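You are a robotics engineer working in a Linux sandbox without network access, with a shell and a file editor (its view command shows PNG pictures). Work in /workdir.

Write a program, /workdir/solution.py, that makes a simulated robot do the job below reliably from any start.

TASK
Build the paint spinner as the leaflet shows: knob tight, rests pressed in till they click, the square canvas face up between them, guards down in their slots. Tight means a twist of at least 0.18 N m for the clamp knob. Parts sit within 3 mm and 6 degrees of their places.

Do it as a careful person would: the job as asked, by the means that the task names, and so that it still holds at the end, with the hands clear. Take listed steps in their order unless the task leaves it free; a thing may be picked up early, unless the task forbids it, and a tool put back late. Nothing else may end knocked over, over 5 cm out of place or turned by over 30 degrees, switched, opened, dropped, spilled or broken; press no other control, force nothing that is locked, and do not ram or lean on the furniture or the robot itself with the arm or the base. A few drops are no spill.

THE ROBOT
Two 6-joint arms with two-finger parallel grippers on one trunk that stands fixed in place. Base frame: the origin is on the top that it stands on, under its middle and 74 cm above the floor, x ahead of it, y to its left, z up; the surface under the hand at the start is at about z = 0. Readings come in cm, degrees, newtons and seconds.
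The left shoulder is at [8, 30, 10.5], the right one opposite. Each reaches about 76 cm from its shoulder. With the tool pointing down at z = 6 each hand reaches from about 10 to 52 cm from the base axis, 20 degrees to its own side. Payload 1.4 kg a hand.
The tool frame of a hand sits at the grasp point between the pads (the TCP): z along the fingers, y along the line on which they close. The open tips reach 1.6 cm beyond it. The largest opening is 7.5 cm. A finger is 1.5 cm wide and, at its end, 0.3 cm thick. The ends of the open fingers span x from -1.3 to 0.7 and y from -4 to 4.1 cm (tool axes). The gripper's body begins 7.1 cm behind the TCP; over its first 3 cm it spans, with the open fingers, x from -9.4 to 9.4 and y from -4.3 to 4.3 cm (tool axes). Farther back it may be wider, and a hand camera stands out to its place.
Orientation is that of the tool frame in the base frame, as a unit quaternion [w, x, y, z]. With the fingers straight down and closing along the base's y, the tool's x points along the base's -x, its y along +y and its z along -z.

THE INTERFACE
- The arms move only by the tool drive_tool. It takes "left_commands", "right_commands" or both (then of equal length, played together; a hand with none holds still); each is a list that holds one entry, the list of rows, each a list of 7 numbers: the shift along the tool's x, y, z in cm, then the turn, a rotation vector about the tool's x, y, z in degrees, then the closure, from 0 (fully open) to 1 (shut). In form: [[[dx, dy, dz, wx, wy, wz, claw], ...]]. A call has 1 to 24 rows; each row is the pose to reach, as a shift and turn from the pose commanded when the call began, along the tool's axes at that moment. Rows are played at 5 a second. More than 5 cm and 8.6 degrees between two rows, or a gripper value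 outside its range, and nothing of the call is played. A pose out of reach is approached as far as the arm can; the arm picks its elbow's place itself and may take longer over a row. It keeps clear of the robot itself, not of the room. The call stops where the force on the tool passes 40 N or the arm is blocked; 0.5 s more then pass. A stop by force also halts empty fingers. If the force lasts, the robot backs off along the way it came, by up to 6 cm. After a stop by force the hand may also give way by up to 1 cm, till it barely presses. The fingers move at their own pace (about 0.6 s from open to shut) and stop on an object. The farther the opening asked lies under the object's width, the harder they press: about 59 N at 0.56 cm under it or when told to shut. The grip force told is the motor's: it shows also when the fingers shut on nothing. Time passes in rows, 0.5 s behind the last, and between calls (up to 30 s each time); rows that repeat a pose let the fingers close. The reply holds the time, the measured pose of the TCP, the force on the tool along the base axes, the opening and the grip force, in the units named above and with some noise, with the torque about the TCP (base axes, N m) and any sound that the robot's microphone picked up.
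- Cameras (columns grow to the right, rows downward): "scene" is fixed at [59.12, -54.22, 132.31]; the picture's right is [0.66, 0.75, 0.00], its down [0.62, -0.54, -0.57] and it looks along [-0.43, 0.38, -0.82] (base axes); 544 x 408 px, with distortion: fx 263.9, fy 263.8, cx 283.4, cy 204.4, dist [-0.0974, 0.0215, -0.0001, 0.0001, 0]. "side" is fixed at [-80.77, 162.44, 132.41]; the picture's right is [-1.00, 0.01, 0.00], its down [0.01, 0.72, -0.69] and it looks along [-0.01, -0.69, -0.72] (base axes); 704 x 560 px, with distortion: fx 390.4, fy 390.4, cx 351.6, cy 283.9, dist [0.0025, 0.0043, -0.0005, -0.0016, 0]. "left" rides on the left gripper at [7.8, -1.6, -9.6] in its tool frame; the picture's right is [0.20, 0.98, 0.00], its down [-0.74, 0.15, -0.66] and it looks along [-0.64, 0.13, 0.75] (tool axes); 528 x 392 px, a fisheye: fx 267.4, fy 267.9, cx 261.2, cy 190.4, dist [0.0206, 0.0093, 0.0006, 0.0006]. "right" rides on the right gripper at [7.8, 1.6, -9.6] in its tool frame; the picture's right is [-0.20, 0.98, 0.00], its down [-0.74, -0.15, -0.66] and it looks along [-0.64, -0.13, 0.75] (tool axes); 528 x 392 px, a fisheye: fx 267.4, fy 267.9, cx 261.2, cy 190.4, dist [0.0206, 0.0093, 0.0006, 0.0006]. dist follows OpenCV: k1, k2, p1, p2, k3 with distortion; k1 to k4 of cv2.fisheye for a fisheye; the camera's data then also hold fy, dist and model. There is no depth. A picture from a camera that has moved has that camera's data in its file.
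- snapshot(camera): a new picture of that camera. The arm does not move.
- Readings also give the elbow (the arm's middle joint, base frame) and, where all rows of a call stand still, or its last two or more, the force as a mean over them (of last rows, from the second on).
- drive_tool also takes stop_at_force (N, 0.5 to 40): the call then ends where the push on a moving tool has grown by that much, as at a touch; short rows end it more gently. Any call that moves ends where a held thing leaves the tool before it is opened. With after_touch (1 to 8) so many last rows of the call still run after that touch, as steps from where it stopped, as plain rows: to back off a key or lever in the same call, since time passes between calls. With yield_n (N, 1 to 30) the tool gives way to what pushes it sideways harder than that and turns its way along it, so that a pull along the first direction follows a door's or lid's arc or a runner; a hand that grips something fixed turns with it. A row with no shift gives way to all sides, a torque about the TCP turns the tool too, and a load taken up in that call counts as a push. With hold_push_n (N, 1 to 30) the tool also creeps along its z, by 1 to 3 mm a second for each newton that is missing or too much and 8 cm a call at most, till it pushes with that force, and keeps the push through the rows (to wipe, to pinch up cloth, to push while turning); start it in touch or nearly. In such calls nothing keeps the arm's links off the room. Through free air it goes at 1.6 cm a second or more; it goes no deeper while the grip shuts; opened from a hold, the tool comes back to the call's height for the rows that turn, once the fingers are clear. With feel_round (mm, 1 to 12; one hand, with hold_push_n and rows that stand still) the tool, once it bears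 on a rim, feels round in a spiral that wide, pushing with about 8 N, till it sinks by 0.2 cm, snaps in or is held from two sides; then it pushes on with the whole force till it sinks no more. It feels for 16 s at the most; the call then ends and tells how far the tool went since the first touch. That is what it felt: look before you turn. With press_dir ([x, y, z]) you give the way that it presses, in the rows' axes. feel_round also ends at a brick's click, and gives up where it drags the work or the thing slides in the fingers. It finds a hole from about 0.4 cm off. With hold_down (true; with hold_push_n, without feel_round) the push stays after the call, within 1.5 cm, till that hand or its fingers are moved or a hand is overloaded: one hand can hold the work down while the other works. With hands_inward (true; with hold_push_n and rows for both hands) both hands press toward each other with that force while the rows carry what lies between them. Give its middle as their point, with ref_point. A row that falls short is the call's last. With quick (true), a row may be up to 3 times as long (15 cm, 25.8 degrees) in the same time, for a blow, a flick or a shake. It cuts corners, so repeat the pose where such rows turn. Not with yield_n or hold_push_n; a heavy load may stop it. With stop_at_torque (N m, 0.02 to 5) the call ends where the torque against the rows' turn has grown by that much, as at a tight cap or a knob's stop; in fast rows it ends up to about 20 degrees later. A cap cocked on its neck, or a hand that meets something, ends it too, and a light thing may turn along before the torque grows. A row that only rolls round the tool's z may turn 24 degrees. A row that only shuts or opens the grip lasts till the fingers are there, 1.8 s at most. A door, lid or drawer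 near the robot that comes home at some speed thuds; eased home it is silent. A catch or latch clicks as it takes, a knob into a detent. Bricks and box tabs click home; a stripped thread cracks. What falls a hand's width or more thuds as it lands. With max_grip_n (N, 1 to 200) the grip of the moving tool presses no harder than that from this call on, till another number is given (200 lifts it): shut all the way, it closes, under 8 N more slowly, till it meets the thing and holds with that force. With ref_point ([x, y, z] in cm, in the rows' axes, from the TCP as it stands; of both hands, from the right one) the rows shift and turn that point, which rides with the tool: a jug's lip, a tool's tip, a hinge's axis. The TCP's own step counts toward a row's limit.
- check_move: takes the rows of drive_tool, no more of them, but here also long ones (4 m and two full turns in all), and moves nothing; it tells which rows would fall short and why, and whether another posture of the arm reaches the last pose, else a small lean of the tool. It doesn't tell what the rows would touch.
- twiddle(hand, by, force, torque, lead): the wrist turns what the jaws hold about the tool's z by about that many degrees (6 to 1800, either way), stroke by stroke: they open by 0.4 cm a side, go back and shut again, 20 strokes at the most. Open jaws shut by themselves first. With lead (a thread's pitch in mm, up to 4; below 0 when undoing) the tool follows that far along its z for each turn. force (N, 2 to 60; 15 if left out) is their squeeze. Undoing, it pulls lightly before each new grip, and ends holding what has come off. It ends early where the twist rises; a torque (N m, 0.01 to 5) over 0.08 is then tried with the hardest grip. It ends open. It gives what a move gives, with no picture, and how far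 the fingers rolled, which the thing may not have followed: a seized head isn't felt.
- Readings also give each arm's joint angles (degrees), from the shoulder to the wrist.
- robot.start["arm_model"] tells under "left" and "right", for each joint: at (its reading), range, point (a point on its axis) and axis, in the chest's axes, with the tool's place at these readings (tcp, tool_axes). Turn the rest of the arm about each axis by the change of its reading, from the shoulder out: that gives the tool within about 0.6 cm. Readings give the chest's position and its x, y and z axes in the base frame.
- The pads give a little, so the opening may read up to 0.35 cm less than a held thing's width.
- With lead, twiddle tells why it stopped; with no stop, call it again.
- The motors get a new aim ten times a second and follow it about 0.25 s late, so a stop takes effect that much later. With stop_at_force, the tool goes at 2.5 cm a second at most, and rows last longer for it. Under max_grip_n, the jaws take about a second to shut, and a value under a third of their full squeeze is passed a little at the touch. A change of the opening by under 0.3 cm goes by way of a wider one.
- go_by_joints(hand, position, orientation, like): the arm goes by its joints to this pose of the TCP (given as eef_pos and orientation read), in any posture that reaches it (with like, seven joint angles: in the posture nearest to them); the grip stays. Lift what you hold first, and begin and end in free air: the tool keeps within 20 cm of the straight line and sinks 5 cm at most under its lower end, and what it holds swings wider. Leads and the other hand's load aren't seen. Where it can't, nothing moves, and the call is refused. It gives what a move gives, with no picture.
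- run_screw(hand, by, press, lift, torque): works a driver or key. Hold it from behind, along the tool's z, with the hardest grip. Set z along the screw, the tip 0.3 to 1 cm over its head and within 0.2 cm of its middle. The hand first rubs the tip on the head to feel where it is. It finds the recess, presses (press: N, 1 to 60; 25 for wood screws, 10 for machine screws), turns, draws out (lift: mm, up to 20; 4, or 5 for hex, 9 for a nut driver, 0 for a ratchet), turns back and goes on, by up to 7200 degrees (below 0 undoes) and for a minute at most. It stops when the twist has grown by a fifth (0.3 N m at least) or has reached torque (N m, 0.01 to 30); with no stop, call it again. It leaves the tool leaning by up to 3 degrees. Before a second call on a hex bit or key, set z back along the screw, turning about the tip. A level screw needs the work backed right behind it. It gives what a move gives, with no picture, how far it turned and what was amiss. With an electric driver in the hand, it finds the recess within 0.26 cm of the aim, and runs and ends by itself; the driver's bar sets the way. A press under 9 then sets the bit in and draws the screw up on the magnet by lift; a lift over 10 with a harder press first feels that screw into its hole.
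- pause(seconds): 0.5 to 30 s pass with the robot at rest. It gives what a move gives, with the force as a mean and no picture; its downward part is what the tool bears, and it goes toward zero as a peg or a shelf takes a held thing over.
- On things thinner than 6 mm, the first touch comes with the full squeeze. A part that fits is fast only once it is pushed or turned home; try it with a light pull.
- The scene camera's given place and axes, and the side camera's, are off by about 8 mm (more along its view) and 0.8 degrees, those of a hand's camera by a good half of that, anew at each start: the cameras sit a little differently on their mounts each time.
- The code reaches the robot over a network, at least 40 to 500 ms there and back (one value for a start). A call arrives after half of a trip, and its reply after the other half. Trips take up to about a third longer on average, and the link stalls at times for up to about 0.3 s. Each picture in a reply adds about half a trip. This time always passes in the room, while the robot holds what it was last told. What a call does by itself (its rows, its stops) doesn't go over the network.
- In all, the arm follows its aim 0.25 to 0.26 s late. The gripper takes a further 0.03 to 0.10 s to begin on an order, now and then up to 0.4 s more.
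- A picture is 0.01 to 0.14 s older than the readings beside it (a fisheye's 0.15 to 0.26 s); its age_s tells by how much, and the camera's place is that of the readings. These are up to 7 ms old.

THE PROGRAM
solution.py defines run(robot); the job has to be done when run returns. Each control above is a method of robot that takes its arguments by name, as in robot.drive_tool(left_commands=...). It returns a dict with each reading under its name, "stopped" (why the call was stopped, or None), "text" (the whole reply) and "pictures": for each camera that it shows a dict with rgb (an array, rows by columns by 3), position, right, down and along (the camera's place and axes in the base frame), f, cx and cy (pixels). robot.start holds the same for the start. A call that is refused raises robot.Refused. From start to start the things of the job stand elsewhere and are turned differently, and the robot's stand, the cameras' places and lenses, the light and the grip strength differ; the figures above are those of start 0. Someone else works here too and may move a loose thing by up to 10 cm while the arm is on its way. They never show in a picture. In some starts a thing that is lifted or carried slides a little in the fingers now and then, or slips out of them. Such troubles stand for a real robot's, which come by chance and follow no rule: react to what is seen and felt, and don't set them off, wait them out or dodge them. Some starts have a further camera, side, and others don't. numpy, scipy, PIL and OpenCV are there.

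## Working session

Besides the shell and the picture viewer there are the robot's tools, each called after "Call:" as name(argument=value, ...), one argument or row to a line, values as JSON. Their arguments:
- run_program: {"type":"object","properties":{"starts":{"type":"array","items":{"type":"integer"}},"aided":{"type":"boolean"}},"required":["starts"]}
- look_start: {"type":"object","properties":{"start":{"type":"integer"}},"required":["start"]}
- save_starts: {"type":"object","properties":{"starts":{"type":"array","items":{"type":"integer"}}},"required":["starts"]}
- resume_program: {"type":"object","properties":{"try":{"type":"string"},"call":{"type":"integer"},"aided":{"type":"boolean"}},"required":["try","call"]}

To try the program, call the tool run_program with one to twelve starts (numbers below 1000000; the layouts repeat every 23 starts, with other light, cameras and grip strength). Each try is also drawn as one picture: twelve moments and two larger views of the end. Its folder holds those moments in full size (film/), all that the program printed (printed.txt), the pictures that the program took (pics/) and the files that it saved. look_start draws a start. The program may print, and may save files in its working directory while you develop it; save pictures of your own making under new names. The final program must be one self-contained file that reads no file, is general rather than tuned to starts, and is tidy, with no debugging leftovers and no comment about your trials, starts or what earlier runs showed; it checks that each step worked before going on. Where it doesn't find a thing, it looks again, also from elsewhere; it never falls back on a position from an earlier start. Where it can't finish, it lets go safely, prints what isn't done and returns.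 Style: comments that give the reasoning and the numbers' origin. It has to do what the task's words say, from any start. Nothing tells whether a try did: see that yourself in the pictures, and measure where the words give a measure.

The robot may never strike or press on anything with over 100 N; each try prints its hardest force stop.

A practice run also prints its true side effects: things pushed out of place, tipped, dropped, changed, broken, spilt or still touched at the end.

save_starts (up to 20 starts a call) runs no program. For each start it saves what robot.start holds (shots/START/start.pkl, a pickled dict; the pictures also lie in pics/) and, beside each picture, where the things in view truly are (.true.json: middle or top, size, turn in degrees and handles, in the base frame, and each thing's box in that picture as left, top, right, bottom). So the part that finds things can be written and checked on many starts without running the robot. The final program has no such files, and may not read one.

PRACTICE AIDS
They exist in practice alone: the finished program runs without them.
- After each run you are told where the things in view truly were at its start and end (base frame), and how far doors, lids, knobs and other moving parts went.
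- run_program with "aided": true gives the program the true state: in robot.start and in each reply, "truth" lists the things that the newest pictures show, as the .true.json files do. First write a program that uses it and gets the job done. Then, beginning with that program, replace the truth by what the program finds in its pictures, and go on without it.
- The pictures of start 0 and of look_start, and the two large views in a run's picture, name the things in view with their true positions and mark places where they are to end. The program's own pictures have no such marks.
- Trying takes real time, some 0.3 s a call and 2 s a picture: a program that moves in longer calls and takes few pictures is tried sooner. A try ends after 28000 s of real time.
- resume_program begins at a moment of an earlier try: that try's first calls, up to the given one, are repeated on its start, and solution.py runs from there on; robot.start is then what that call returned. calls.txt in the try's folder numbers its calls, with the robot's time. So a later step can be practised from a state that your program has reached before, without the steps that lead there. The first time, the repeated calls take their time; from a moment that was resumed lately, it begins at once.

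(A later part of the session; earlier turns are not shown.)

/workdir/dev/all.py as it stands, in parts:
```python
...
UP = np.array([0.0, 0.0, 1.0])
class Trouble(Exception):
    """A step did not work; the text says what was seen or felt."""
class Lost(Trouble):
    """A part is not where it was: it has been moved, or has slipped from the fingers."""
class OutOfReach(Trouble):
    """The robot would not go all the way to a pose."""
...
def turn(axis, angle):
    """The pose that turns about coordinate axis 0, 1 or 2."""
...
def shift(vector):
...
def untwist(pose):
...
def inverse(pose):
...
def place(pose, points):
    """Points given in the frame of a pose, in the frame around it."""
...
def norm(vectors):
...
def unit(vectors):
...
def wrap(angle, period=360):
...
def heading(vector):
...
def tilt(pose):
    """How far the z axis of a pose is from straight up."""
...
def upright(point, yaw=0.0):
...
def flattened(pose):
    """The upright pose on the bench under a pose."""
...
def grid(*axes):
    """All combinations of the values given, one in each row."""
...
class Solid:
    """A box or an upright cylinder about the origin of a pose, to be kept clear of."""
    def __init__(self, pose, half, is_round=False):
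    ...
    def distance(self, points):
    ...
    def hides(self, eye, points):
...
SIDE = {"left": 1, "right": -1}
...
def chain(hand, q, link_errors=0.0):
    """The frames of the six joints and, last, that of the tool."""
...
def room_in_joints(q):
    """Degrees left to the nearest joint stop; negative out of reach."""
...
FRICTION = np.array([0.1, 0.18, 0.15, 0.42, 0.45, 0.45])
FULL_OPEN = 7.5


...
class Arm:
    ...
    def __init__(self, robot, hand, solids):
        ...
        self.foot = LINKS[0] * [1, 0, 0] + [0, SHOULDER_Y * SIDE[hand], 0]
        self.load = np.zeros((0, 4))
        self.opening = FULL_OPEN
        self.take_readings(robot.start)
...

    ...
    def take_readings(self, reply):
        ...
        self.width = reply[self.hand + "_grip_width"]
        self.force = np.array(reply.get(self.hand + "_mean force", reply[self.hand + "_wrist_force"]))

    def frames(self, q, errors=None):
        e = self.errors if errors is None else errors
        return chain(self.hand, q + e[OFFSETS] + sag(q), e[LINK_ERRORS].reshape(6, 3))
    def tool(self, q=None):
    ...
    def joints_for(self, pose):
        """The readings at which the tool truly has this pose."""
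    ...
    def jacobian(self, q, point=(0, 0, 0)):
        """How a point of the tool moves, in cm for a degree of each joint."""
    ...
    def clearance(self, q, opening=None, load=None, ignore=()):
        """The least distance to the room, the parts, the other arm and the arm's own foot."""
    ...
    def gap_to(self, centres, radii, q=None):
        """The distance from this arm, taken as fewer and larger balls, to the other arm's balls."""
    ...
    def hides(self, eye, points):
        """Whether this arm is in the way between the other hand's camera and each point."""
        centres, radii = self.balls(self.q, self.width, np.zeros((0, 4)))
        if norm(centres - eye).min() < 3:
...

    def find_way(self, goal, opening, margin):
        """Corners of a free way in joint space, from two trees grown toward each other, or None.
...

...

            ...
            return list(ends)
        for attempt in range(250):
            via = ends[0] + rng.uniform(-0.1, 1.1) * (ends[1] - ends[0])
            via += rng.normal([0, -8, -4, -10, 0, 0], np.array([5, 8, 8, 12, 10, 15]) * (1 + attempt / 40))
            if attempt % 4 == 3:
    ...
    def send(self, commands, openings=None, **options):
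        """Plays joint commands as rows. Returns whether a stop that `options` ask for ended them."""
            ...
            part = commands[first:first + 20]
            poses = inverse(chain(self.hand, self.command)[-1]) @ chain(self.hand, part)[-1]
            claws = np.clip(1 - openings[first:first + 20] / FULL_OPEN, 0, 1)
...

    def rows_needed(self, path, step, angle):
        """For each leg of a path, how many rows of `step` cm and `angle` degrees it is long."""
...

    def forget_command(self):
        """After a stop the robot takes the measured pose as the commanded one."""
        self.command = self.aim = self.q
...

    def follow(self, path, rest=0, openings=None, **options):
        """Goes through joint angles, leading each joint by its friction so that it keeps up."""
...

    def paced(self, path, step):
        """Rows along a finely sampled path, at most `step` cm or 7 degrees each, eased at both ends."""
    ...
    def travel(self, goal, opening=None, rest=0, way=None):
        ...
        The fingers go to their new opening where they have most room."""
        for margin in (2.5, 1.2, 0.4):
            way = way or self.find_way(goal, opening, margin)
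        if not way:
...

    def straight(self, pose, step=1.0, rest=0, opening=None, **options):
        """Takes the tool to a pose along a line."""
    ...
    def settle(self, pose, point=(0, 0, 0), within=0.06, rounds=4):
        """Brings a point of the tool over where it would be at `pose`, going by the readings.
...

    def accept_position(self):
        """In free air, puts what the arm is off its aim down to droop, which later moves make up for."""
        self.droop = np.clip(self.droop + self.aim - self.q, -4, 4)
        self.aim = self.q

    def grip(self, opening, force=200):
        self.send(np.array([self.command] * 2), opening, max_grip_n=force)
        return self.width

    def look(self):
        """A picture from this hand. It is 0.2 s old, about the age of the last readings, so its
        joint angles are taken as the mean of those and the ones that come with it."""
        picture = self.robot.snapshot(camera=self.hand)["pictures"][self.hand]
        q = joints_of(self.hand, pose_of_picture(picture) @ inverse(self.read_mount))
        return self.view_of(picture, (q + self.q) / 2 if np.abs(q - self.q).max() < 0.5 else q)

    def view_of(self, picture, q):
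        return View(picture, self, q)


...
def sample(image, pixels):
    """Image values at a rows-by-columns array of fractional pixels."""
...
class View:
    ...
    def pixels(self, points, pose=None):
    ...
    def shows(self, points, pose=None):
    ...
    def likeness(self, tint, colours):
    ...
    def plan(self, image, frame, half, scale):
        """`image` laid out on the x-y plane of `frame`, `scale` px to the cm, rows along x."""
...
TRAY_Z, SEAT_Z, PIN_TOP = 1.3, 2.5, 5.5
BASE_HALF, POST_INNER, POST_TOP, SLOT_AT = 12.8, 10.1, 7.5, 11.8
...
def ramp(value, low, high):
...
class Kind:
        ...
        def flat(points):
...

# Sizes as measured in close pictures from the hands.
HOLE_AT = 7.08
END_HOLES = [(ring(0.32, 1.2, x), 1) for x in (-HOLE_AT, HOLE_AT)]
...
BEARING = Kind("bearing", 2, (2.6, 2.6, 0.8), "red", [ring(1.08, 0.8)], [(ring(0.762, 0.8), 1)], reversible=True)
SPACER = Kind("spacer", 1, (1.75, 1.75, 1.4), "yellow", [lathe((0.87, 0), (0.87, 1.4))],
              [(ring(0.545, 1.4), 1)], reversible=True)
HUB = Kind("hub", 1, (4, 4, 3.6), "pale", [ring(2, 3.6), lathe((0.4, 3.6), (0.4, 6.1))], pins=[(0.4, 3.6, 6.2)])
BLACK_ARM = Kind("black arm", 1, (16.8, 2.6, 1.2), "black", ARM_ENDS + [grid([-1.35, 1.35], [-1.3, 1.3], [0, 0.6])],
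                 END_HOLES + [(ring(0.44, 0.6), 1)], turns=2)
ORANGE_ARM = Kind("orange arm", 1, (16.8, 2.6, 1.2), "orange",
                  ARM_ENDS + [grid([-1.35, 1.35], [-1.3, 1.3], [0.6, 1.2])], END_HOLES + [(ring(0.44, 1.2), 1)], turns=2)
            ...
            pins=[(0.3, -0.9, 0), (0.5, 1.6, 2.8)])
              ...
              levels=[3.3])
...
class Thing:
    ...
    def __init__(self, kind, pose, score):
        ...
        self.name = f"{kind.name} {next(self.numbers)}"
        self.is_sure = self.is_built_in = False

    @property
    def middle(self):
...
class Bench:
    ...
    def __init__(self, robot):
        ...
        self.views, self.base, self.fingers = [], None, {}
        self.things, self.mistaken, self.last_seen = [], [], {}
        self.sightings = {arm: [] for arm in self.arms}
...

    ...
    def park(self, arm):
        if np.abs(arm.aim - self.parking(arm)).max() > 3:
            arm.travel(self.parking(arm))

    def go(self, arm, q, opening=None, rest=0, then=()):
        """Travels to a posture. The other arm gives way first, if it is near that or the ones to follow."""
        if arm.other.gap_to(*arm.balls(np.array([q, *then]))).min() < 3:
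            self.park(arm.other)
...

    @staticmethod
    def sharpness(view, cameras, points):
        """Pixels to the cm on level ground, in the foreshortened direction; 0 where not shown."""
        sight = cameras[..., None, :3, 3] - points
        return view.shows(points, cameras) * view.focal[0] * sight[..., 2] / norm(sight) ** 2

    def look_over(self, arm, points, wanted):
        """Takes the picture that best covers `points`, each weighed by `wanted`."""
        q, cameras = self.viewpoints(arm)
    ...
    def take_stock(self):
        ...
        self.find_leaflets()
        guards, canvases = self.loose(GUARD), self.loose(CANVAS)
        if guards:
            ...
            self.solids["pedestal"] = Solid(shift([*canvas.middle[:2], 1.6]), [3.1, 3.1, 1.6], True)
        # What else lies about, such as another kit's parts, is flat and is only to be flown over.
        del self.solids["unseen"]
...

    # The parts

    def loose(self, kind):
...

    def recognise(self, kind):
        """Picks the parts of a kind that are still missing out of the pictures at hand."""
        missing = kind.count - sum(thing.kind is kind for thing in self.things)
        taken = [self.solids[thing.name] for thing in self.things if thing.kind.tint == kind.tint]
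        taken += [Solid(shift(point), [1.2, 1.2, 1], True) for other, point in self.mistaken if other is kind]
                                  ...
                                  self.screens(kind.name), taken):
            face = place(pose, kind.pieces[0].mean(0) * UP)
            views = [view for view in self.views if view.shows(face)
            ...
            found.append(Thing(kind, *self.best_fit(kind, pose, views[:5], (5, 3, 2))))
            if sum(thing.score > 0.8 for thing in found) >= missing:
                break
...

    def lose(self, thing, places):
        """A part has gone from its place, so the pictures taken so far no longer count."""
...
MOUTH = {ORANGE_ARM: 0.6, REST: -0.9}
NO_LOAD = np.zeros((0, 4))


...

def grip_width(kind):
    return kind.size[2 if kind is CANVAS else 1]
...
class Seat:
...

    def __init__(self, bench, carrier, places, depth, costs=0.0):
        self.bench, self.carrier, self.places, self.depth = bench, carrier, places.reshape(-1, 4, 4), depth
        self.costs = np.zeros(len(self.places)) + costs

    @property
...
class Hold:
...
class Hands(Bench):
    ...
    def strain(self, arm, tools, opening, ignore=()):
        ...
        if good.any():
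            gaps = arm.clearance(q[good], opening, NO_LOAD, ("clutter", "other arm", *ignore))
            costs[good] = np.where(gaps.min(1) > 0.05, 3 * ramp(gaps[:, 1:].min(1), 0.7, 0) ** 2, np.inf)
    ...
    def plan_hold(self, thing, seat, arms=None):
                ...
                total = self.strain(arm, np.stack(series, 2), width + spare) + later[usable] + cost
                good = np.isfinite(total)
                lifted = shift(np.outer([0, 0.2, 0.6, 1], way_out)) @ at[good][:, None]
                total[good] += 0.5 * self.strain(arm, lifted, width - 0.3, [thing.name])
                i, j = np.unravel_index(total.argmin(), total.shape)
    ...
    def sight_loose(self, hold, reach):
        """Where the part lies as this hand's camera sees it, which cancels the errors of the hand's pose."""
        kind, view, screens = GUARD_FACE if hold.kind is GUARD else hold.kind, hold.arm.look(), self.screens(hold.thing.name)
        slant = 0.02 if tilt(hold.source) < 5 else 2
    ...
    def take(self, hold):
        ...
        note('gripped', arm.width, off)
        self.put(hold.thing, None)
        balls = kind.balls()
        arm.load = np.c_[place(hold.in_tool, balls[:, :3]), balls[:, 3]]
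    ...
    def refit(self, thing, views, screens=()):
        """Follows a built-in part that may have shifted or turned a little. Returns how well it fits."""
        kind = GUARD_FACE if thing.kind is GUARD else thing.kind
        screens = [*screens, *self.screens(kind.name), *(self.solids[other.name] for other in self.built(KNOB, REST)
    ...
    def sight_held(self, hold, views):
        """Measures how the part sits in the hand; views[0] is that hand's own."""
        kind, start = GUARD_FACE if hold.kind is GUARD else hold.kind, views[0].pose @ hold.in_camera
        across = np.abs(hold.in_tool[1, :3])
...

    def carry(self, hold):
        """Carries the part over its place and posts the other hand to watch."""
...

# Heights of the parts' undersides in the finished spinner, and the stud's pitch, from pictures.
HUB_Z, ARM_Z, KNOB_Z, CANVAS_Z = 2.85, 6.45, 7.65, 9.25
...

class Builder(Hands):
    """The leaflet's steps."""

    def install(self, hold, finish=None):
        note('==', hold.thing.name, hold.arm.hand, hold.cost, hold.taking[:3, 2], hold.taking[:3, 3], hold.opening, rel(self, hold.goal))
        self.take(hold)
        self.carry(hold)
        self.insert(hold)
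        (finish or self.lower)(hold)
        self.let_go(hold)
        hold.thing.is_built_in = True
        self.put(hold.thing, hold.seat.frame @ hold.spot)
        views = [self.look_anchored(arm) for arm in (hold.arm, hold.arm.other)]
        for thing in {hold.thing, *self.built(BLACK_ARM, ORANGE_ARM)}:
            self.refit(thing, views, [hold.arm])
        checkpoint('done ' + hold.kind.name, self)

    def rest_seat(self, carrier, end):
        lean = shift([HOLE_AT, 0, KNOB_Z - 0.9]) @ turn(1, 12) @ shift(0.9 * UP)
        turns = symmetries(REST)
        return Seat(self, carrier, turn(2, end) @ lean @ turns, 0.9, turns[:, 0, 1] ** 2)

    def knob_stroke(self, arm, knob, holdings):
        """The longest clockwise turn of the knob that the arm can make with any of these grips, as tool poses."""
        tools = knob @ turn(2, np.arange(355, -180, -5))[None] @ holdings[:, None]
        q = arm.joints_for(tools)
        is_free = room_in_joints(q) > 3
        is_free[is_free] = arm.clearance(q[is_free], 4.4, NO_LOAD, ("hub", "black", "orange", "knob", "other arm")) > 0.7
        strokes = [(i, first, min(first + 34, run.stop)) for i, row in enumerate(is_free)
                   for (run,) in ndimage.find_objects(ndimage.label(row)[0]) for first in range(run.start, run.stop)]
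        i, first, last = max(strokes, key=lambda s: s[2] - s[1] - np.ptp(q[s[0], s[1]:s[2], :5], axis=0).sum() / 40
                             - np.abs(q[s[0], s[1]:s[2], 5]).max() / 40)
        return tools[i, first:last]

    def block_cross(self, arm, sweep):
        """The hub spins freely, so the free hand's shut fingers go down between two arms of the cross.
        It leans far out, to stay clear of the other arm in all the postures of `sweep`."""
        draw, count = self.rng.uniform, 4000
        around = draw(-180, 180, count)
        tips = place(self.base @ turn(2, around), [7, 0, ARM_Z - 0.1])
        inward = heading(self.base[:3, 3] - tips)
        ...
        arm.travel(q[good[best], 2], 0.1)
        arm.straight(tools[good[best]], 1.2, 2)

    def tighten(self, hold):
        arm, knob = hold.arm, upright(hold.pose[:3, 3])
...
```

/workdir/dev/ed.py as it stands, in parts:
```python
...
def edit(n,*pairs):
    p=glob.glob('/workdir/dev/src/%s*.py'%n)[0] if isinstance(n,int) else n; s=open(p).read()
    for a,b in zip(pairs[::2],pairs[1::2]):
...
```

```bash
cd /workdir
cat > /tmp/e.py <<'E'
import sys; sys.path.insert(0,'/workdir/dev')
from ed import edit
edit(20,'FULL_OPEN = 7.5\n','''# How far each joint gives way, in degrees to the N m, from its readings while the hand pushes.
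GIVE = np.array([0.25, 0.26, 0.25, 2.1, 2.1, 2.1])
FULL_OPEN = 7.5
NO_LOAD = np.zeros((0, 4))
''',
'        self.load = np.zeros((0, 4))\n','        self.load = NO_LOAD\n        self.is_busy = self.is_adrift = self.heard_click = False\n',
'self.balls(self.q, self.width, np.zeros((0, 4)))','self.balls(self.q, self.width, NO_LOAD)',
'''reply[self.hand + "_wrist_force"]))
''','''reply[self.hand + "_wrist_force"]))
        self.torque = np.array(reply[self.hand + "_wrist_torque"])
        self.heard_click |= "click" in reply["text"]
''',
'def find_way(self, goal, opening, margin):','def find_way(self, goal, opening, margin, attempts=70):',
'for attempt in range(250):','for attempt in range(attempts):',
'(1 + attempt / 40)','(1 + attempt % 100 / 20)',
'''        for margin in (2.5, 1.2, 0.4):
            way = way or self.find_way(goal, opening, margin)''','''        for margin, attempts in ((2.5, 70), (1.2, 150), (0.4, 400)):
            way = way or self.find_way(goal, opening, margin, attempts)''',
('            poses = inverse(chain(self.hand, self.command)[-1]) @ chain(self.hand, part)[-1]','    def rows_needed'),
'''            self.take_readings(self.robot.drive_tool(**self.rows(part, openings[first:first + 20]), **options))
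            stopped = self.reply["stopped"]
            if stopped:
                self.forget_command()
                if "left the tool" in stopped:
                    raise Lost(stopped)
                if not options.keys() & {"stop_at_force", "stop_at_torque", "feel_round"}:
                    raise Trouble(stopped)
                return True
            if "out of reach" in self.reply["text"]:
                self.forget_command()
                raise OutOfReach(f"the {self.hand} arm falls short of a pose")
        return False

    def rows(self, commands, openings):
        """Joint commands as an argument for drive_tool. The last one becomes the present command."""
        poses = inverse(chain(self.hand, self.command)[-1]) @ chain(self.hand, commands)[-1]
        claws = np.clip(1 - np.array(openings) / FULL_OPEN, 0, 1)
        self.command, self.opening = commands[-1], float(openings[-1])
        return {self.hand + "_commands": [[[*untwist(pose).tolist(), float(claw)] for pose, claw in zip(poses, claws)]]}

''',
('        """After a stop the robot takes','    def follow'),'''        """After a stop the robot's command is near the measured pose, but up to 3 degrees off it under load."""
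        self.command = self.aim = self.q
        self.last_way = np.zeros(6)
        self.droop = np.zeros(6)
        self.is_adrift = True

    def pushing(self, force):
        """What to add to the joints' commands for the fingertips to push straight down with this force."""
        return -GIVE * force * np.degrees(self.jacobian(self.aim, UP)[2]) / 100

''',
('    def accept_position','    def grip'),'''    def accept_position(self):
        """In free air, puts what the arm is off its aim down to droop, which later moves make up for.
        After a stop it is put down to the command instead, since only friction parts that from the readings."""
        if self.is_adrift:
            self.command, self.droop, self.is_adrift = self.q + FRICTION * self.last_way, np.zeros(6), False
        else:
            self.droop = np.clip(self.droop + self.aim - self.q, -4, 4)
        self.aim = self.q

    def retreat(self, distance):
        """Draws the hand back along its fingers, as far as reach and room allow."""
        tools = self.tool(self.aim) @ shift(np.outer(np.linspace(0, -distance, 9), UP))
        gaps = self.clearance(self.joints_for(tools), self.opening)
        last = np.flatnonzero(gaps >= min(gaps[0], 0.3))[-1]
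        if last:
            self.straight(tools[last], 0.8, 2)
        self.accept_position()

''')

edit(50,'''        if arm.other.gap_to(*arm.balls(np.array([q, *then]))).min() < 3:''','''        if arm.is_adrift:
            arm.accept_position()
        if arm.other.gap_to(*arm.balls(np.array([q, *then]))).min() < 3:''',
'        if np.abs(arm.aim - self.parking(arm)).max() > 3:','        if np.abs(arm.aim - self.parking(arm)).max() > 3 and not arm.is_busy:',
'        self.is_sure = self.is_built_in = False\n','        self.is_sure = self.is_built_in = False\n        self.bad_grasps = []\n',
('        guards, canvases = self.loose(GUARD)','        # What else lies'),'        self.add_supports()\n',
'    # The parts\n','''    def add_supports(self):
        """The guards' stand and the canvas's block are mostly hidden, but go with what they carry."""
        guards = self.loose(GUARD)
        if len(guards) == GUARD.count or guards and "stand" not in self.solids:
            middle = np.mean([guard.middle for guard in guards], 0)
            self.solids["stand"] = Solid(upright([*middle[:2], 2], heading(guards[0].pose[:3, 0])), [6.3, 7.7, 2])
        for canvas in self.loose(CANVAS):
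            self.solids["pedestal"] = Solid(shift([*canvas.middle[:2], 1.6]), [3.1, 3.1, 1.6], True)

    # The parts
''',
('    def lose(self',None),'''    def look_again(self, near=None):
        """Takes stock anew, of the whole bench or `near` some places. Older pictures no longer count."""
        self.views, self.mistaken = [], []
        for arm in (self.right, self.left):
            self.cover(arm, 10 if near is None else 4, near)
        for thing in [thing for thing in self.things if not thing.is_built_in]:
            views = self.views_of(thing.kind, thing.pose)
            if len(views) > 1 and norm(views[1].eye - thing.middle) < 40:
                self.put(thing, None)
        for kind in KINDS:
            self.recognise(kind)
        self.add_supports()

    def find(self, kind):
        """A loose part of this kind whose place is sure. One that is missing is looked for in the
        pictures at hand, then twice more all over the bench."""
        for search in range(7):
            for thing in sorted(self.loose(kind), key=lambda thing: (not thing.is_sure, -thing.score)):
                if not thing.is_sure:
                    self.inspect(thing)
                if thing.is_sure:
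                    return thing
            if search in (2, 4):
                self.look_again()
            else:
                self.recognise(kind)
        raise Trouble(f"no {kind.name} is to be seen")

''',
('            face = place(pose, kind.pieces[0].mean(0) * UP)','            if sum(thing.score > 0.8'),'''            found.append(Thing(kind, *self.best_fit(kind, pose, self.views_of(kind, pose)[:5], (5, 3, 2))))
''',
'    def recognise(self, kind):','''    def views_of(self, kind, pose):
        """The pictures at hand that would show a part at this pose, best first."""
        face = place(pose, kind.pieces[0].mean(0) * UP)
        views = [view for view in self.views if view.shows(face)
                 and not any(solid.hides(view.eye, face) for solid in self.screens(kind.name))]
        return sorted(views, key=lambda view: norm(view.eye - face) / (0.2 + view.shows(place(pose, kind.pieces[0])).mean()))

    def recognise(self, kind):''',
'''        taken = [self.solids[thing.name] for thing in self.things if thing.kind.tint''','''        if not missing:
            return
        taken = [self.solids[thing.name] for thing in self.things if thing.kind.tint''',
'self.things, self.mistaken, self.last_seen = [], [], {}','self.things, self.mistaken = [], []')

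edit(60,'NO_LOAD = np.zeros((0, 4))\n','',
'''def grip_width(kind):''','''def close_up(kind):
    return GUARD_FACE if kind is GUARD else kind


def grip_width(kind):''',
'GUARD_FACE if hold.kind is GUARD else hold.kind, hold.arm.look()','close_up(hold.kind), hold.arm.look()',
'GUARD_FACE if hold.kind is GUARD else hold.kind, views','close_up(hold.kind), views',
'GUARD_FACE if thing.kind is GUARD else thing.kind','close_up(thing.kind)',
'''    def __init__(self, bench, carrier, places, depth, costs=0.0):''','''    def __init__(self, bench, carrier, places, depth, costs=0.0, is_final=True):''',
'        self.costs = np.zeros(len(self.places)) + costs\n','        self.costs, self.is_final = np.zeros(len(self.places)) + costs, is_final\n',
'''            gaps = arm.clearance(q[good], opening, NO_LOAD, ("clutter", "other arm", *ignore))''',
'''            gaps = arm.clearance(q[good], opening, NO_LOAD, ["clutter", *ignore] + ["other arm"] * (not arm.other.is_busy))''',
'''                good = np.isfinite(total)
''','''                for tool in thing.bad_grasps:
                    total += 4 * ramp(norm((at - tool)[..., :3, :3]).max(-1), 0.7, 0.2)
                good = np.isfinite(total)
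''',
'''            total[good]''','''            total[good]''',
'''        self.put(hold.thing, None)
        balls = kind.balls()''','''        self.put(hold.thing, None)
        balls = kind.balls()''',
('    def carry(self',None),'''    def spin(self, angle):
        """Notes that the cross has turned, with all that is on it."""
        axis = shift(self.built(ORANGE_ARM)[0].pose[:3, 3])
        for thing in self.built(BLACK_ARM, ORANGE_ARM, KNOB, REST, CANVAS):
            self.put(thing, axis @ turn(2, angle) @ inverse(axis) @ thing.pose)

    def sight_cross(self, views, screens=()):
        """Follows the cross, which spins at a touch. The orange arm tells roughly how far it has turned."""
        for orange in self.built(ORANGE_ARM):
            angles = np.arange(-88, 90, 2)
            points = place(orange.pose @ turn(2, angles), grid(np.r_[-8:-2, 3:9], [-1.1, 0, 1.1], [1.2]))
            like = sum(view.likeness("orange", sample(view.smooth, view.pixels(points)) / 64) * view.shows(points)
                       for view in views)
            self.spin(angles[(like.sum(1) - 0.03 * np.abs(angles)).argmax()])
        for thing in self.built(BLACK_ARM, ORANGE_ARM):
            self.put(thing, shift(ARM_Z * UP) @ flattened(thing.pose))
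            self.refit(thing, views, screens)
        for rest in self.built(REST):
            self.put(rest, min(self.holes(), key=lambda hole: norm(hole[2][:3, 3] - rest.middle))[2])

    def holes(self):
        """The four places for rests: the arm, the turn to its end, and the pose there with x pointing outward."""
        return [(thing, end, flattened(thing.pose) @ turn(2, end) @ shift([HOLE_AT, 0, KNOB_Z]))
                for thing in self.built(ORANGE_ARM, BLACK_ARM) for end in (0, 180)]

    def carry(self, hold):
        """Carries the part over its place and posts the other hand to watch."""
        arm, corners = hold.arm, hold.kind.balls()[:, :3]
        self.go(arm, arm.joints_for(hold.tool_at(hold.seat.depth + 2.5)), None, 2, [arm.joints_for(hold.tool_at(0))])
        self.check_grip(hold)
        arm.accept_position()
        if not arm.other.is_busy:
            self.post_watcher(arm.other, place(shift(-UP) @ hold.pose, self.rng.permutation(corners)[:16]))

    def aim(self, hold):
        views = [self.look_anchored(arm) for arm in (hold.arm, hold.arm.other)]
        self.sight_held(hold, views)
        if hold.seat.carrier and hold.height > hold.seat.depth + 1.3:
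            self.sight_cross(views, [hold.arm, Solid(hold.pose @ shift(hold.kind.middle), hold.kind.size / 2)])

    def hover(self, hold):
        """Brings the part to 3 mm over where it first meets its seat, measuring twice on the way."""
        for height in (0.55, 0.3):
            self.aim(hold)
            self.bring(hold, hold.seat.depth + height)

    @staticmethod
    def feel(hold):
        """Has a part that bears on a rim feel round for its way in. Returns whether it sank."""
        arm, before = hold.arm, hold.height
        down = -chain(arm.hand, arm.command)[-1][2, :3]
        arm.send(np.array([arm.command] * 2), hold_push_n=7, feel_round=4, press_dir=down.tolist())
        arm.forget_command()
        note('felt', hold.height - before, sense(arm), tell(hold.kind))
        return hold.height < before - 0.3

    def insert(self, hold):
        """Lowers the part into its seat. It first goes 5.5 mm in, which makes about 8 N if it bears on the rim
        instead. Arm and fingers give by more than their readings tell, so the cameras judge which it is."""
        depth = hold.seat.depth
        for _ in range(4):
            self.hover(hold)
            self.slide(hold, depth - 0.55)
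            self.aim(hold)
            is_free = hold.height < depth - 0.3
            for _ in range(3):
                if not (is_free or self.feel(hold) or hold.height < 0.25):
                    break
                self.slide(hold, -0.35, stop_at_force=12)
                if hold.height < 0.25:
                    return self.ease(hold.arm)
                is_free = False
            self.slide(hold, depth + 2, 0.7)
            hold.arm.accept_position()
        raise Trouble(f"the {hold.kind.name} does not go into its place")

    @staticmethod
    def ease(arm):
        """Takes the push off a hand, so that it does not jump when the fingers open."""
        arm.aim, arm.last_way = arm.q, np.zeros(6)
        arm.follow([arm.q - arm.pushing(arm.force[2] * arm.is_adrift)], 1)

    def set_down(self, hold):
        self.slide(hold, -0.25, 0.6, stop_at_force=10)
        self.ease(hold.arm)

    def let_go(self, hold):
        arm, kind = hold.arm, hold.kind
        arm.grip(grip_width(kind) + 1.2)
        arm.load = NO_LOAD
        self.put(hold.thing, hold.seat.frame @ hold.spot)
        arm.retreat(APPROACH.get(kind, 3.0))

    def put_back(self, hold):
        """Returns a part that is in the hand to where it was taken from."""
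        hold.seat = Seat(self, None, inverse(self.base) @ hold.source, hold.way_out[2] - 2.5, is_final=False)
        hold.spot, hold.leaving = hold.seat.places[0], hold.taking
        self.go(hold.arm, hold.arm.joints_for(hold.tool_at(hold.way_out[2])), None, 2)
        self.bring(hold, hold.way_out[2] - 1)
        self.set_down(hold)
        self.let_go(hold)

''')
edit(40,'# Sizes as measured in close pictures from the hands.\n','''# Heights of the parts' undersides in the finished spinner, the stud's top and pitch, and the parts'
# sizes, all as measured in close pictures from the hands.
HUB_Z, ARM_Z, KNOB_Z, CANVAS_Z = 2.85, 6.45, 7.65, 9.25
STUD_TOP, PITCH = 9.05, 0.125
''')
edit(70,('# Heights of the parts','    def knob_stroke'),'''class Builder(Hands):
    """The leaflet's steps."""

    def steps(self):
        bearing, spacer = BEARING.size[2], SPACER.size[2]
        on_pin = [("lower bearing", BEARING, SEAT_Z), ("spacer", SPACER, SEAT_Z + bearing),
                  ("upper bearing", BEARING, SEAT_Z + bearing + spacer), ("hub", HUB, HUB_Z)]
        return ([(name, functools.partial(self.plan_round, kind, z, PIN_TOP), self.insert) for name, kind, z in on_pin]
                + [("black arm", self.plan_black_arm, self.insert), ("orange arm", self.plan_orange_arm, self.insert),
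                   # The knob slips 6 mm over the stud before its thread takes.
                   ("knob", functools.partial(self.plan_round, KNOB, STUD_TOP - 0.6, STUD_TOP), self.screw_on)]
                + [(f"rest {n}", self.plan_rest, self.press_in) for n in (1, 2, 3, 4)]
                + [("canvas", self.plan_canvas, self.lay_canvas)]
                + [(f"guard {n}", self.plan_guard, self.insert) for n in (1, 2, 3, 4)])

    def install(self, plan, finish):
        """One step: takes a part, puts it in and looks whether it sits right. After a mishap it begins anew."""
        for attempt in range(7):
            hold = None
            try:
                hold = plan()
                note('==', hold.thing.name, hold.arm.hand, hold.cost, hold.taking[:3, 2], hold.taking[:3, 3], hold.opening, rel(self, hold.goal))
                self.take(hold)
                self.carry(hold)
                (finish if hold.seat.is_final else self.set_down)(hold)
                self.let_go(hold)
                self.free_helper()
                if hold.seat.is_final and self.confirm(hold):
                    return
            except Trouble as trouble:
                note('TROUBLE', repr(trouble))
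                self.recover(hold, trouble)
                if not hold and attempt > 1:
                    raise
        raise Trouble("seven attempts failed")

    def recover(self, hold, trouble):
        """Empties the hands, draws them back, and looks at what has become of the part."""
        if hold and len(hold.arm.load) and not isinstance(trouble, Lost):
            self.put_back(hold)
        elif hold:
            hold.arm.load = NO_LOAD
            hold.arm.grip(min(hold.opening, hold.arm.width + 1))
            hold.arm.retreat(3.5)
        self.free_helper()
        if not hold:
            return
        if isinstance(trouble, Lost):
            self.put(hold.thing, None)
            self.look_again(np.array([hold.source[:3, 3], hold.arm.tool()[:3, 3]]))
        else:
            hold.thing.is_sure = False
            hold.arm.own_margin += 0.2 * isinstance(trouble, OutOfReach)
        for thing in self.loose(hold.kind):
            if norm(thing.pose[:3, 3] - hold.source[:3, 3]) < 1:
                thing.bad_grasps = hold.thing.bad_grasps + [hold.source @ hold.taking]

    def confirm(self, hold):
        """Whether the cameras find the part in its place. If they don't at once, they look from elsewhere."""
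        thing, home = hold.thing, hold.thing.pose
        thing.is_built_in = True
        views = [self.look_anchored(arm) for arm in (hold.arm, hold.arm.other)]
        for _ in range(3):
            self.put(thing, home)
            self.sight_cross(views, self.arms)
            home = thing.pose
            score = self.refit(thing, views, self.arms)
            if score > 0.25 and norm((thing.pose - home)[:3, 3]) < 0.6 and tilt(thing.pose) < 4:
                if thing.kind not in (BLACK_ARM, ORANGE_ARM):
                    self.put(thing, home)
                return True
            views = [self.anchored(view) for view in self.look_closely(thing, 2)]
        self.put(thing, None)
        self.look_again(np.array([thing.middle, hold.source[:3, 3]]))
        return False

    def plan_way(self, thing, seat):
        """A hold that brings a thing into its seat. Where there is none, it is first laid on a free spot
        in front of the robot, turned about as it is to end, where either hand can take it anew."""
        hold = self.plan_hold(thing, seat)
        if not hold:
            kind, balls = thing.kind, thing.kind.balls()[:, :3]
            x, y, yaw = grid([17, 21, 25], range(-24, 13, 6), range(0, 360, 30)).T
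            places = upright(np.c_[x, y, 0 * x], yaw)
            gaps = np.min([solid.distance(place(places, balls)).min(1) for name, solid in self.solids.items()
                           if not name.startswith(("bench", "clutter", thing.name))], 0)
            askew = np.abs(wrap(yaw - heading((seat.frame @ seat.places[seat.costs.argmin()])[:3, 0]), 180))
            costs = askew / 20 * (not kind.is_round) + 3 * ramp(gaps, 6, 2)
            places = inverse(self.base) @ places[gaps > 2]
            hold = len(places) and self.plan_hold(thing, Seat(self, None, places, 1, costs[gaps > 2], False))
        if not hold:
            raise Trouble(f"no hand can take the {thing.kind.name}")
        return hold

    # Bearings, spacer, hub and arms

    def plan_round(self, kind, z, top):
        return self.plan_way(self.find(kind), Seat(self, None, shift(z * UP) @ symmetries(kind), top - z))

    def plan_black_arm(self):
        """It may lie at any turn, so one is chosen at which the orange arm is easy to lay across it."""
        black, orange = self.find(BLACK_ARM), self.find(ORANGE_ARM)
        places = upright(ARM_Z * UP, np.arange(0, 360, 15))
        holds = [self.plan_hold(orange, Seat(self, None, spot @ turn(2, [90, 270]), 2)) for spot in places[:12]]
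        costs = [hold.cost if hold else 8 for hold in holds]
        return self.plan_way(black, Seat(self, None, places, STUD_TOP - ARM_Z, costs * 2))

    def plan_orange_arm(self):
        seat = Seat(self, self.built(BLACK_ARM)[0], upright(ARM_Z * UP, [90, 270]), STUD_TOP - ARM_Z - MOUTH[ORANGE_ARM])
        return self.plan_way(self.find(ORANGE_ARM), seat)

    # The knob

''',
'''        arm.straight(tools[good[best]], 1.2, 2)
''','''        arm.is_busy = True
        arm.straight(tools[good[best]], 1.2, 2)

    def free_helper(self):
        """The hand that has kept the cross still lets go of it."""
        for arm in self.arms:
            if arm.is_busy:
                arm.is_busy = False
                if arm.width > 1:
                    self.ease(arm)
                    arm.grip(4.2)
                arm.retreat(4.5)
''',
('    def tighten(self',None),'''    def screw_on(self, hold):
        """Runs the knob down its 6.4 turns, stroke by stroke, and then twists it tight. Until it clamps the arms,
        only the friction of a 12 N push (8 mm too deep) keeps the hub from turning along."""
        self.insert(hold)
        arm, knob = hold.arm, upright(hold.pose[:3, 3])
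        first = knob @ turn(2, -np.arange(0, 170, 5)) @ inverse(knob) @ arm.tool(arm.aim)
        first = first[:max(2, np.minimum.accumulate(self.can_turn_knob(arm, arm.joints_for(first))).sum())]
        stroke = self.knob_stroke(arm, knob, side_grasps(KNOB)[0][12:21])
        note('stroke', len(first), len(stroke), stroke[0][:3, 2], arm.joints_for(stroke[[0, -1]]))
        self.block_cross(arm.other, arm.joints_for(np.vstack([first[::3], stroke[::3], stroke[-1:]])))
        arm.load, turned, is_down = NO_LOAD, 0, False
        while turned < 4500:
            tools = shift(-min(PITCH * turned / 360, 0.8) * UP) @ (stroke if turned else first)
            if turned:
                self.regrip_knob(arm, tools)
            rows = arm.joints_for(shift(-0.8 * UP) @ tools)
            turned += 5 * (len(tools) - 1)
            if is_down:
                # Friction puts the torque reading out by 0.1 N m, and part of the twist is lost under
                # the knob, so it is taken to 0.4 N m for the 0.18 that are asked.
                for row in rows[1:]:
                    arm.follow([row], 1, 0)
                    note(' twist', sense(arm), tell(KNOB, BLACK_ARM, HUB))
                    if abs(arm.torque[2]) > 0.4:
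                        return self.ease(arm)
            else:
                # Near the end the strokes are slower, so that the stop does not come too late.
                stride = 3 if turned < 1900 else 2
                is_down = arm.follow(np.vstack([rows[1::stride], rows[-1]]), 0, 0, stop_at_torque=0.15, quick=True)
            note(' turned', turned, arm.tool()[2, 3], sense(arm), tell(KNOB, BLACK_ARM, HUB))
        raise Trouble("the knob does not come tight")

    def regrip_knob(self, arm, tools):
        """Takes the push off, opens, rolls back along a stroke and shuts again."""
        if arm.is_adrift:
            self.ease(arm)
            arm.grip(4.4)
            arm.retreat(2.5)
        else:
            arm.follow([arm.joints_for(shift(0.8 * UP) @ arm.tool(arm.aim))] * 3, 0, [0, 0, 4.4])
        back = arm.joints_for(tools[::-1])
        back = back[np.abs(back[:, 5] - arm.aim[5]).argmin():]
        rows = np.vstack([back[1::3], back[-1], back[-1], back[-1]])
        arm.follow(rows, 0, np.r_[np.full(len(rows) - 1, 4.4), 0], quick=True, max_grip_n=30)

    def turn_cross(self, angle):
        """Turns the finished cross by its knob."""
        if not angle:
            return
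        holdings = (symmetries(KNOB)[:, None] @ side_grasps(KNOB)[0][12:21]).reshape(-1, 1, 4, 4)
        arc = turn(2, np.linspace(0, angle, int(abs(angle) / 7) + 3))
        back = shift(-3 * UP)

        def knob():
            return upright([*self.built(ORANGE_ARM)[0].pose[:2, 3], KNOB_Z])

        costs = []
        for arm in self.arms:
            start, end = knob() @ holdings, knob() @ arc[-1] @ holdings
            costs.append(self.strain(arm, np.hstack([start, start @ back]), 4.8)
                         + self.strain(arm, np.hstack([knob() @ arc[::4] @ holdings, end, end @ back]), 4.8,
                                       ("black", "orange", "rest")))
        i, j = np.unravel_index(np.argmin(costs), np.shape(costs))
        if np.isinf(costs[i][j]):
            if abs(angle) < 30:
                raise Trouble("no hand can turn the cross")
            return self.turn_cross(angle / 2) or self.turn_cross(angle / 2)
        arm = self.arms[i]
        self.grip_cross(arm, lambda: knob() @ holdings[j, 0], 15)
        arm.follow(arm.paced(arm.joints_for(knob() @ arc @ holdings[j, 0]), 2), 1)
        self.spin(angle)
        self.free_helper()

    def grip_cross(self, arm, tool, force):
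        """Grips the cross at the pose that the function `tool` gives, after a last look at how it stands."""
        self.go(arm, arm.joints_for(tool() @ shift(-3 * UP)), 4.8, 3, [arm.joints_for(tool())])
        arm.accept_position()
        planned = tool()
        self.sight_cross([self.look_anchored(each) for each in self.arms], self.arms)
        if norm((tool() - planned)[:3, 3]) > 1.5:
            raise Trouble("the cross does not stand as it did")
        arm.is_busy = True
        arm.straight(tool(), 0.7, 2)
        arm.settle(tool(), UP, 0.12, 2)
        if not 2.2 < arm.grip(0, force) < 3.4:
            raise Trouble(f"the fingers shut to {arm.width} cm on the cross")
        note('cross gripped', arm.hand, sense(arm), tell(ORANGE_ARM))

    # The rests

    def has_rest(self, pose):
        return any(norm(rest.pose[:3, 3] - pose[:3, 3]) < 2 for rest in self.built(REST))

    def steadying(self, number):
        """Tool poses that grip the cross at its hole of this number: by the rest there, or by the arm's end."""
        hole = self.holes()[number][2]
        return hole @ upright((0.1 if self.has_rest(hole) else -1.4) * UP, [[0], [180]]) @ side_grasps(REST)[0][8:23]

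    def plan_rest(self):
        """The cross spins at a touch, and the hub tips by 15 degrees on its bearings if one end is pushed down.
        So the cross is turned till one hand can hold the end opposite a free hole for the other."""
        rest, options = self.find(REST), []
        helper = max(self.arms, key=lambda arm: norm(rest.middle - arm.foot) + 15 * SIDE[arm.hand])
        for angle in range(-180, 180, 15):
            self.spin(angle)
            for number, (_, _, hole) in enumerate(self.holes()):
                away = hole[:3, 0] @ unit(hole[:3, 3] - helper.foot)
                if away > 0.4 and not self.has_rest(hole):
                    tools = self.steadying(number ^ 1).reshape(-1, 1, 4, 4)
                    costs = self.strain(helper, tools @ shift(np.outer([0, -1.5, -3], UP)), 4.8) + 3 * tools[:, 0, 2, 2]
                    options.append((costs.min() - 2 * away + bool(angle) + abs(angle) / 200, angle, number, costs.argmin()))
            self.spin(-angle)
        cost, angle, number, grasp = min(options)
        note('steady', cost, angle, number, grasp)
        if np.isinf(cost):
            raise Trouble("no hand can steady the cross")
        self.turn_cross(angle)
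        self.grip_cross(helper, lambda: self.steadying(number ^ 1).reshape(-1, 4, 4)[grasp], 50)
        carrier, end, _ = self.holes()[number]
        seat = Seat(self, carrier, turn(2, end) @ shift([HOLE_AT, 0, KNOB_Z]) @ symmetries(REST), -MOUTH[REST])
        hold = self.plan_hold(rest, seat, [helper.other])
        if not hold:
            raise Trouble("no hand can take the rest")
        return hold

    def bear_down(self, force):
        """Both hands push straight down with this force, at the same time."""
        rows = {}
        for arm in self.arms:
            goal = arm.aim + arm.droop + arm.pushing(force)
            rows.update(arm.rows(np.linspace(arm.command, goal, 5)[[1, 2, 3, 4, 4, 4]], [0] * 6))
        reply = self.robot.drive_tool(**rows)
        for arm in self.arms:
            arm.take_readings(reply)
            if reply["stopped"]:
                arm.forget_command()
        note('bear', force, *[(sense(arm), (arm.tool() - arm.tool(arm.aim))[:3, 3]) for arm in self.arms], tell(ORANGE_ARM, REST))

    def press_in(self, hold):
        """Feels the peg into its hole and presses till it clicks, while the other hand balances the cross."""
        arm = hold.arm
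        arm.heard_click = False
        for _ in range(5):
            self.hover(hold)
            self.slide(hold, hold.seat.depth - 0.1)
            self.bear_down(7)
            if self.feel(hold) or hold.height < 0.5:
                for force in (12, 17, 22, 27, 32):
                    if not arm.heard_click and max(norm(each.force) for each in self.arms) < 31:
                        self.bear_down(force)
            self.bear_down(0)
            if arm.heard_click:
                return self.ease(arm)
            self.slide(hold, hold.seat.depth + 2.5, 0.7)
            arm.accept_position()
        raise Trouble("the rest does not click")

    # Canvas and guards

    def plan_canvas(self):
        """The canvas is held by an edge with a nearly level hand, so the cross is turned to suit that hand."""
        canvas, options = self.find(CANVAS), []
        seat = Seat(self, self.built(ORANGE_ARM)[0], shift(CANVAS_Z * UP) @ symmetries(CANVAS), 1.2)
        for angle in range(-40, 50, 10):
            self.spin(angle)
            hold = self.plan_hold(canvas, seat)
            options.append((hold.cost + 0.3 * bool(angle) if hold else np.inf, angle))
            self.spin(-angle)
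        note('canvas', options)
        self.turn_cross(min(options)[1])
        hold = self.plan_hold(canvas, seat)
        if not hold:
            raise Trouble("no hand can take the canvas")
        return hold

    def lay_canvas(self, hold):
        """The far edge goes down between the pins first. Then the hand sinks as it opens, and the canvas lies flat."""
        arm = hold.arm
        self.hover(hold)
        self.slide(hold, -0.15)
        raised = place(hold.pose, hold.holding[:3, 3])[2] - hold.holding[2, 3] - CANVAS_Z
        arm.grip(grip_width(CANVAS) + 0.5)
        arm.straight(shift(-max(raised, 0.05) * UP) @ arm.tool(arm.aim), 0.25, 1)

    def plan_guard(self):
        """The slot farthest from the robot comes first, while no guard is in the way."""
        self.find(GUARD)
        slots = turn(2, [0, 90, 180, 270]) @ upright([SLOT_AT, 0, TRAY_Z], 90)
        for slot in sorted(slots, key=lambda slot: -(self.base @ slot)[:3, 3] @ [1, -0.3, 0]):
            if all(norm((guard.pose - self.base @ slot)[:3, 3]) > 3 for guard in self.built(GUARD)):
                seat = Seat(self, None, slot @ symmetries(GUARD), POST_TOP - TRAY_Z)
                holds = list(filter(None, (self.plan_hold(guard, seat) for guard in self.loose(GUARD))))
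                if holds:
                    return min(holds, key=lambda hold: hold.cost)
        raise Trouble("no hand can bring a guard to a free slot")


def run(robot):
    builder = Builder(robot)
    steps = builder.steps()
    try:
        builder.survey()
        while steps:
            builder.install(*steps[0][1:])
            checkpoint('done ' + steps[0][0], builder)
            steps.pop(0)
    except (Trouble, robot.Refused) as trouble:
        print(f"Stopped: {trouble}. Not done: {', '.join(name for name, *_ in steps)}.")
    for arm in sorted(builder.arms, key=lambda arm: -arm.tool()[2, 3]):
        try:
            builder.park(arm)
        except (Trouble, robot.Refused) as trouble:
            print(f"The {arm.hand} arm is not parked: {trouble}.")
''',
('        is_free = room_in_joints(q) > 3','        strokes = ['),'        is_free = self.can_turn_knob(arm, q)\n',
'    def knob_stroke(','''    @staticmethod
    def can_turn_knob(arm, q):
        is_free = room_in_joints(q) > 3
        if is_free.any():
            is_free[is_free] = arm.clearance(q[is_free], 4.4, NO_LOAD, ("hub", "black", "orange", "knob", "other arm")) > 0.7
        return is_free

    def knob_stroke(''')
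E
cp -r dev/src dev/src_old && python3 /tmp/e.py && cat dev/t7.py dev/two.sh
```

```text
import sys,json; sys.path.insert(0,'dev')
from lib import *
from lib import _R
def scene(s):
    r=_R(); r.start=pickle.load(open(f'shots/{s}/start.pkl','rb')); b=Hands(r); T={}
    for f in glob.glob(f'shots/{s}/**/*.true.json',recursive=True):
        J=json.load(open(f))
        for t in (J if isinstance(J,list) else [v for v in J.values() if isinstance(v,list)][0]):
            if t not in T.setdefault(t['name'],[]) and all(u['centre']!=t['centre'] for u in T[t['name']]): T[t['name']].append(t)
    t=T['spinner base'][0]; b.base=upright([*t['centre'][:2],0],t['yaw']+90); b.add_base(); b.set_wall(b.base[1,3]-49)
    del b.solids['unseen']; b.solids['leaflets']=Solid.spanning([0,b.wall_y+20,-1],[25,b.wall_y+66,32],shift([b.base[0,3]+15,0,0])@turn(1,25))
    for k in KINDS:
        for t in T.get(TN.get(k.name,'spinner parts board'),[]):
            th=Thing(k,true_pose({'W':np.eye(4)},k,t),1); th.tilt=t['tilt']; b.put(th,th.pose)
    g=b.loose(GUARD); b.solids['stand']=Solid(upright([*np.mean([x.middle for x in g],0)[:2],2],heading(g[0].pose[:3,0])),[6.3,7.7,2])
    b.solids['pedestal']=Solid(shift([*b.loose(CANVAS)[0].middle[:2],1.6]),[3.1,3.1,1.6],True)
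    return b
def desc(h):
    if not h: return 'NONE'
    z=h.taking[:3,2]; return '%s%d/%.1f'%(h.arm.hand[0],np.degrees(np.arcsin(-z[2])) if h.kind is CANVAS else np.degrees(np.arctan2(z[0],-z[2])),h.cost)
if __name__=='__main__':
  for s in range(int(sys.argv[1]),23,2):
    b=scene(s); out=[]; t0=time.time()
    for k,z,rise in ((BEARING,2.5,3.5),(SPACER,3.3,2.7),(HUB,2.5,3.5),(BLACK_ARM,6.1,3.1),(ORANGE_ARM,6.1,3.1),(KNOB,7.3,1.9),(REST,7.3,1.4)):
        out.append(k.name[:3].upper())
        for i,th in enumerate(sorted(b.loose(k),key=lambda t:t.middle[1])):
            G=b.base@shift(z*UP); S=symmetries(k)
            if k is BLACK_ARM: G=G@turn(2,45)
            if k is ORANGE_ARM: G=G@turn(2,-45)
            if k is REST: G=G@turn(2,90*i)@shift([7.08,0,0])
            if k is GUARD: G=G@turn(2,[-90,0,180,90][i])@shift([11.8,0,0])@turn(2,90)
            h=None
            for m in (2.3,1.7,1.1) if th.tilt<5 else ():
                b.right.own_margin=b.left.own_margin=m; h=b.plan_hold(th,G@S,rise)
                if h: break
            out.append((desc(h)+('' if m==2.3 else '!%.1f'%m)) if th.tilt<5 else 'T')
            if k is CANVAS: out.append('any:'+desc(b.plan_hold(th,G@symmetries(HUB),rise)))
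            b.put(th,G if k is GUARD else None)
    print(s,b.base[:2,3].round(),*out,round(time.time()-t0),flush=True)
export OMP_NUM_THREADS=1 OPENBLAS_NUM_THREADS=1; python3 $1 0 $2 > /tmp/a 2>&1 & python3 $1 1 $2 > /tmp/b 2>&1; wait; cat /tmp/a /tmp/b
```

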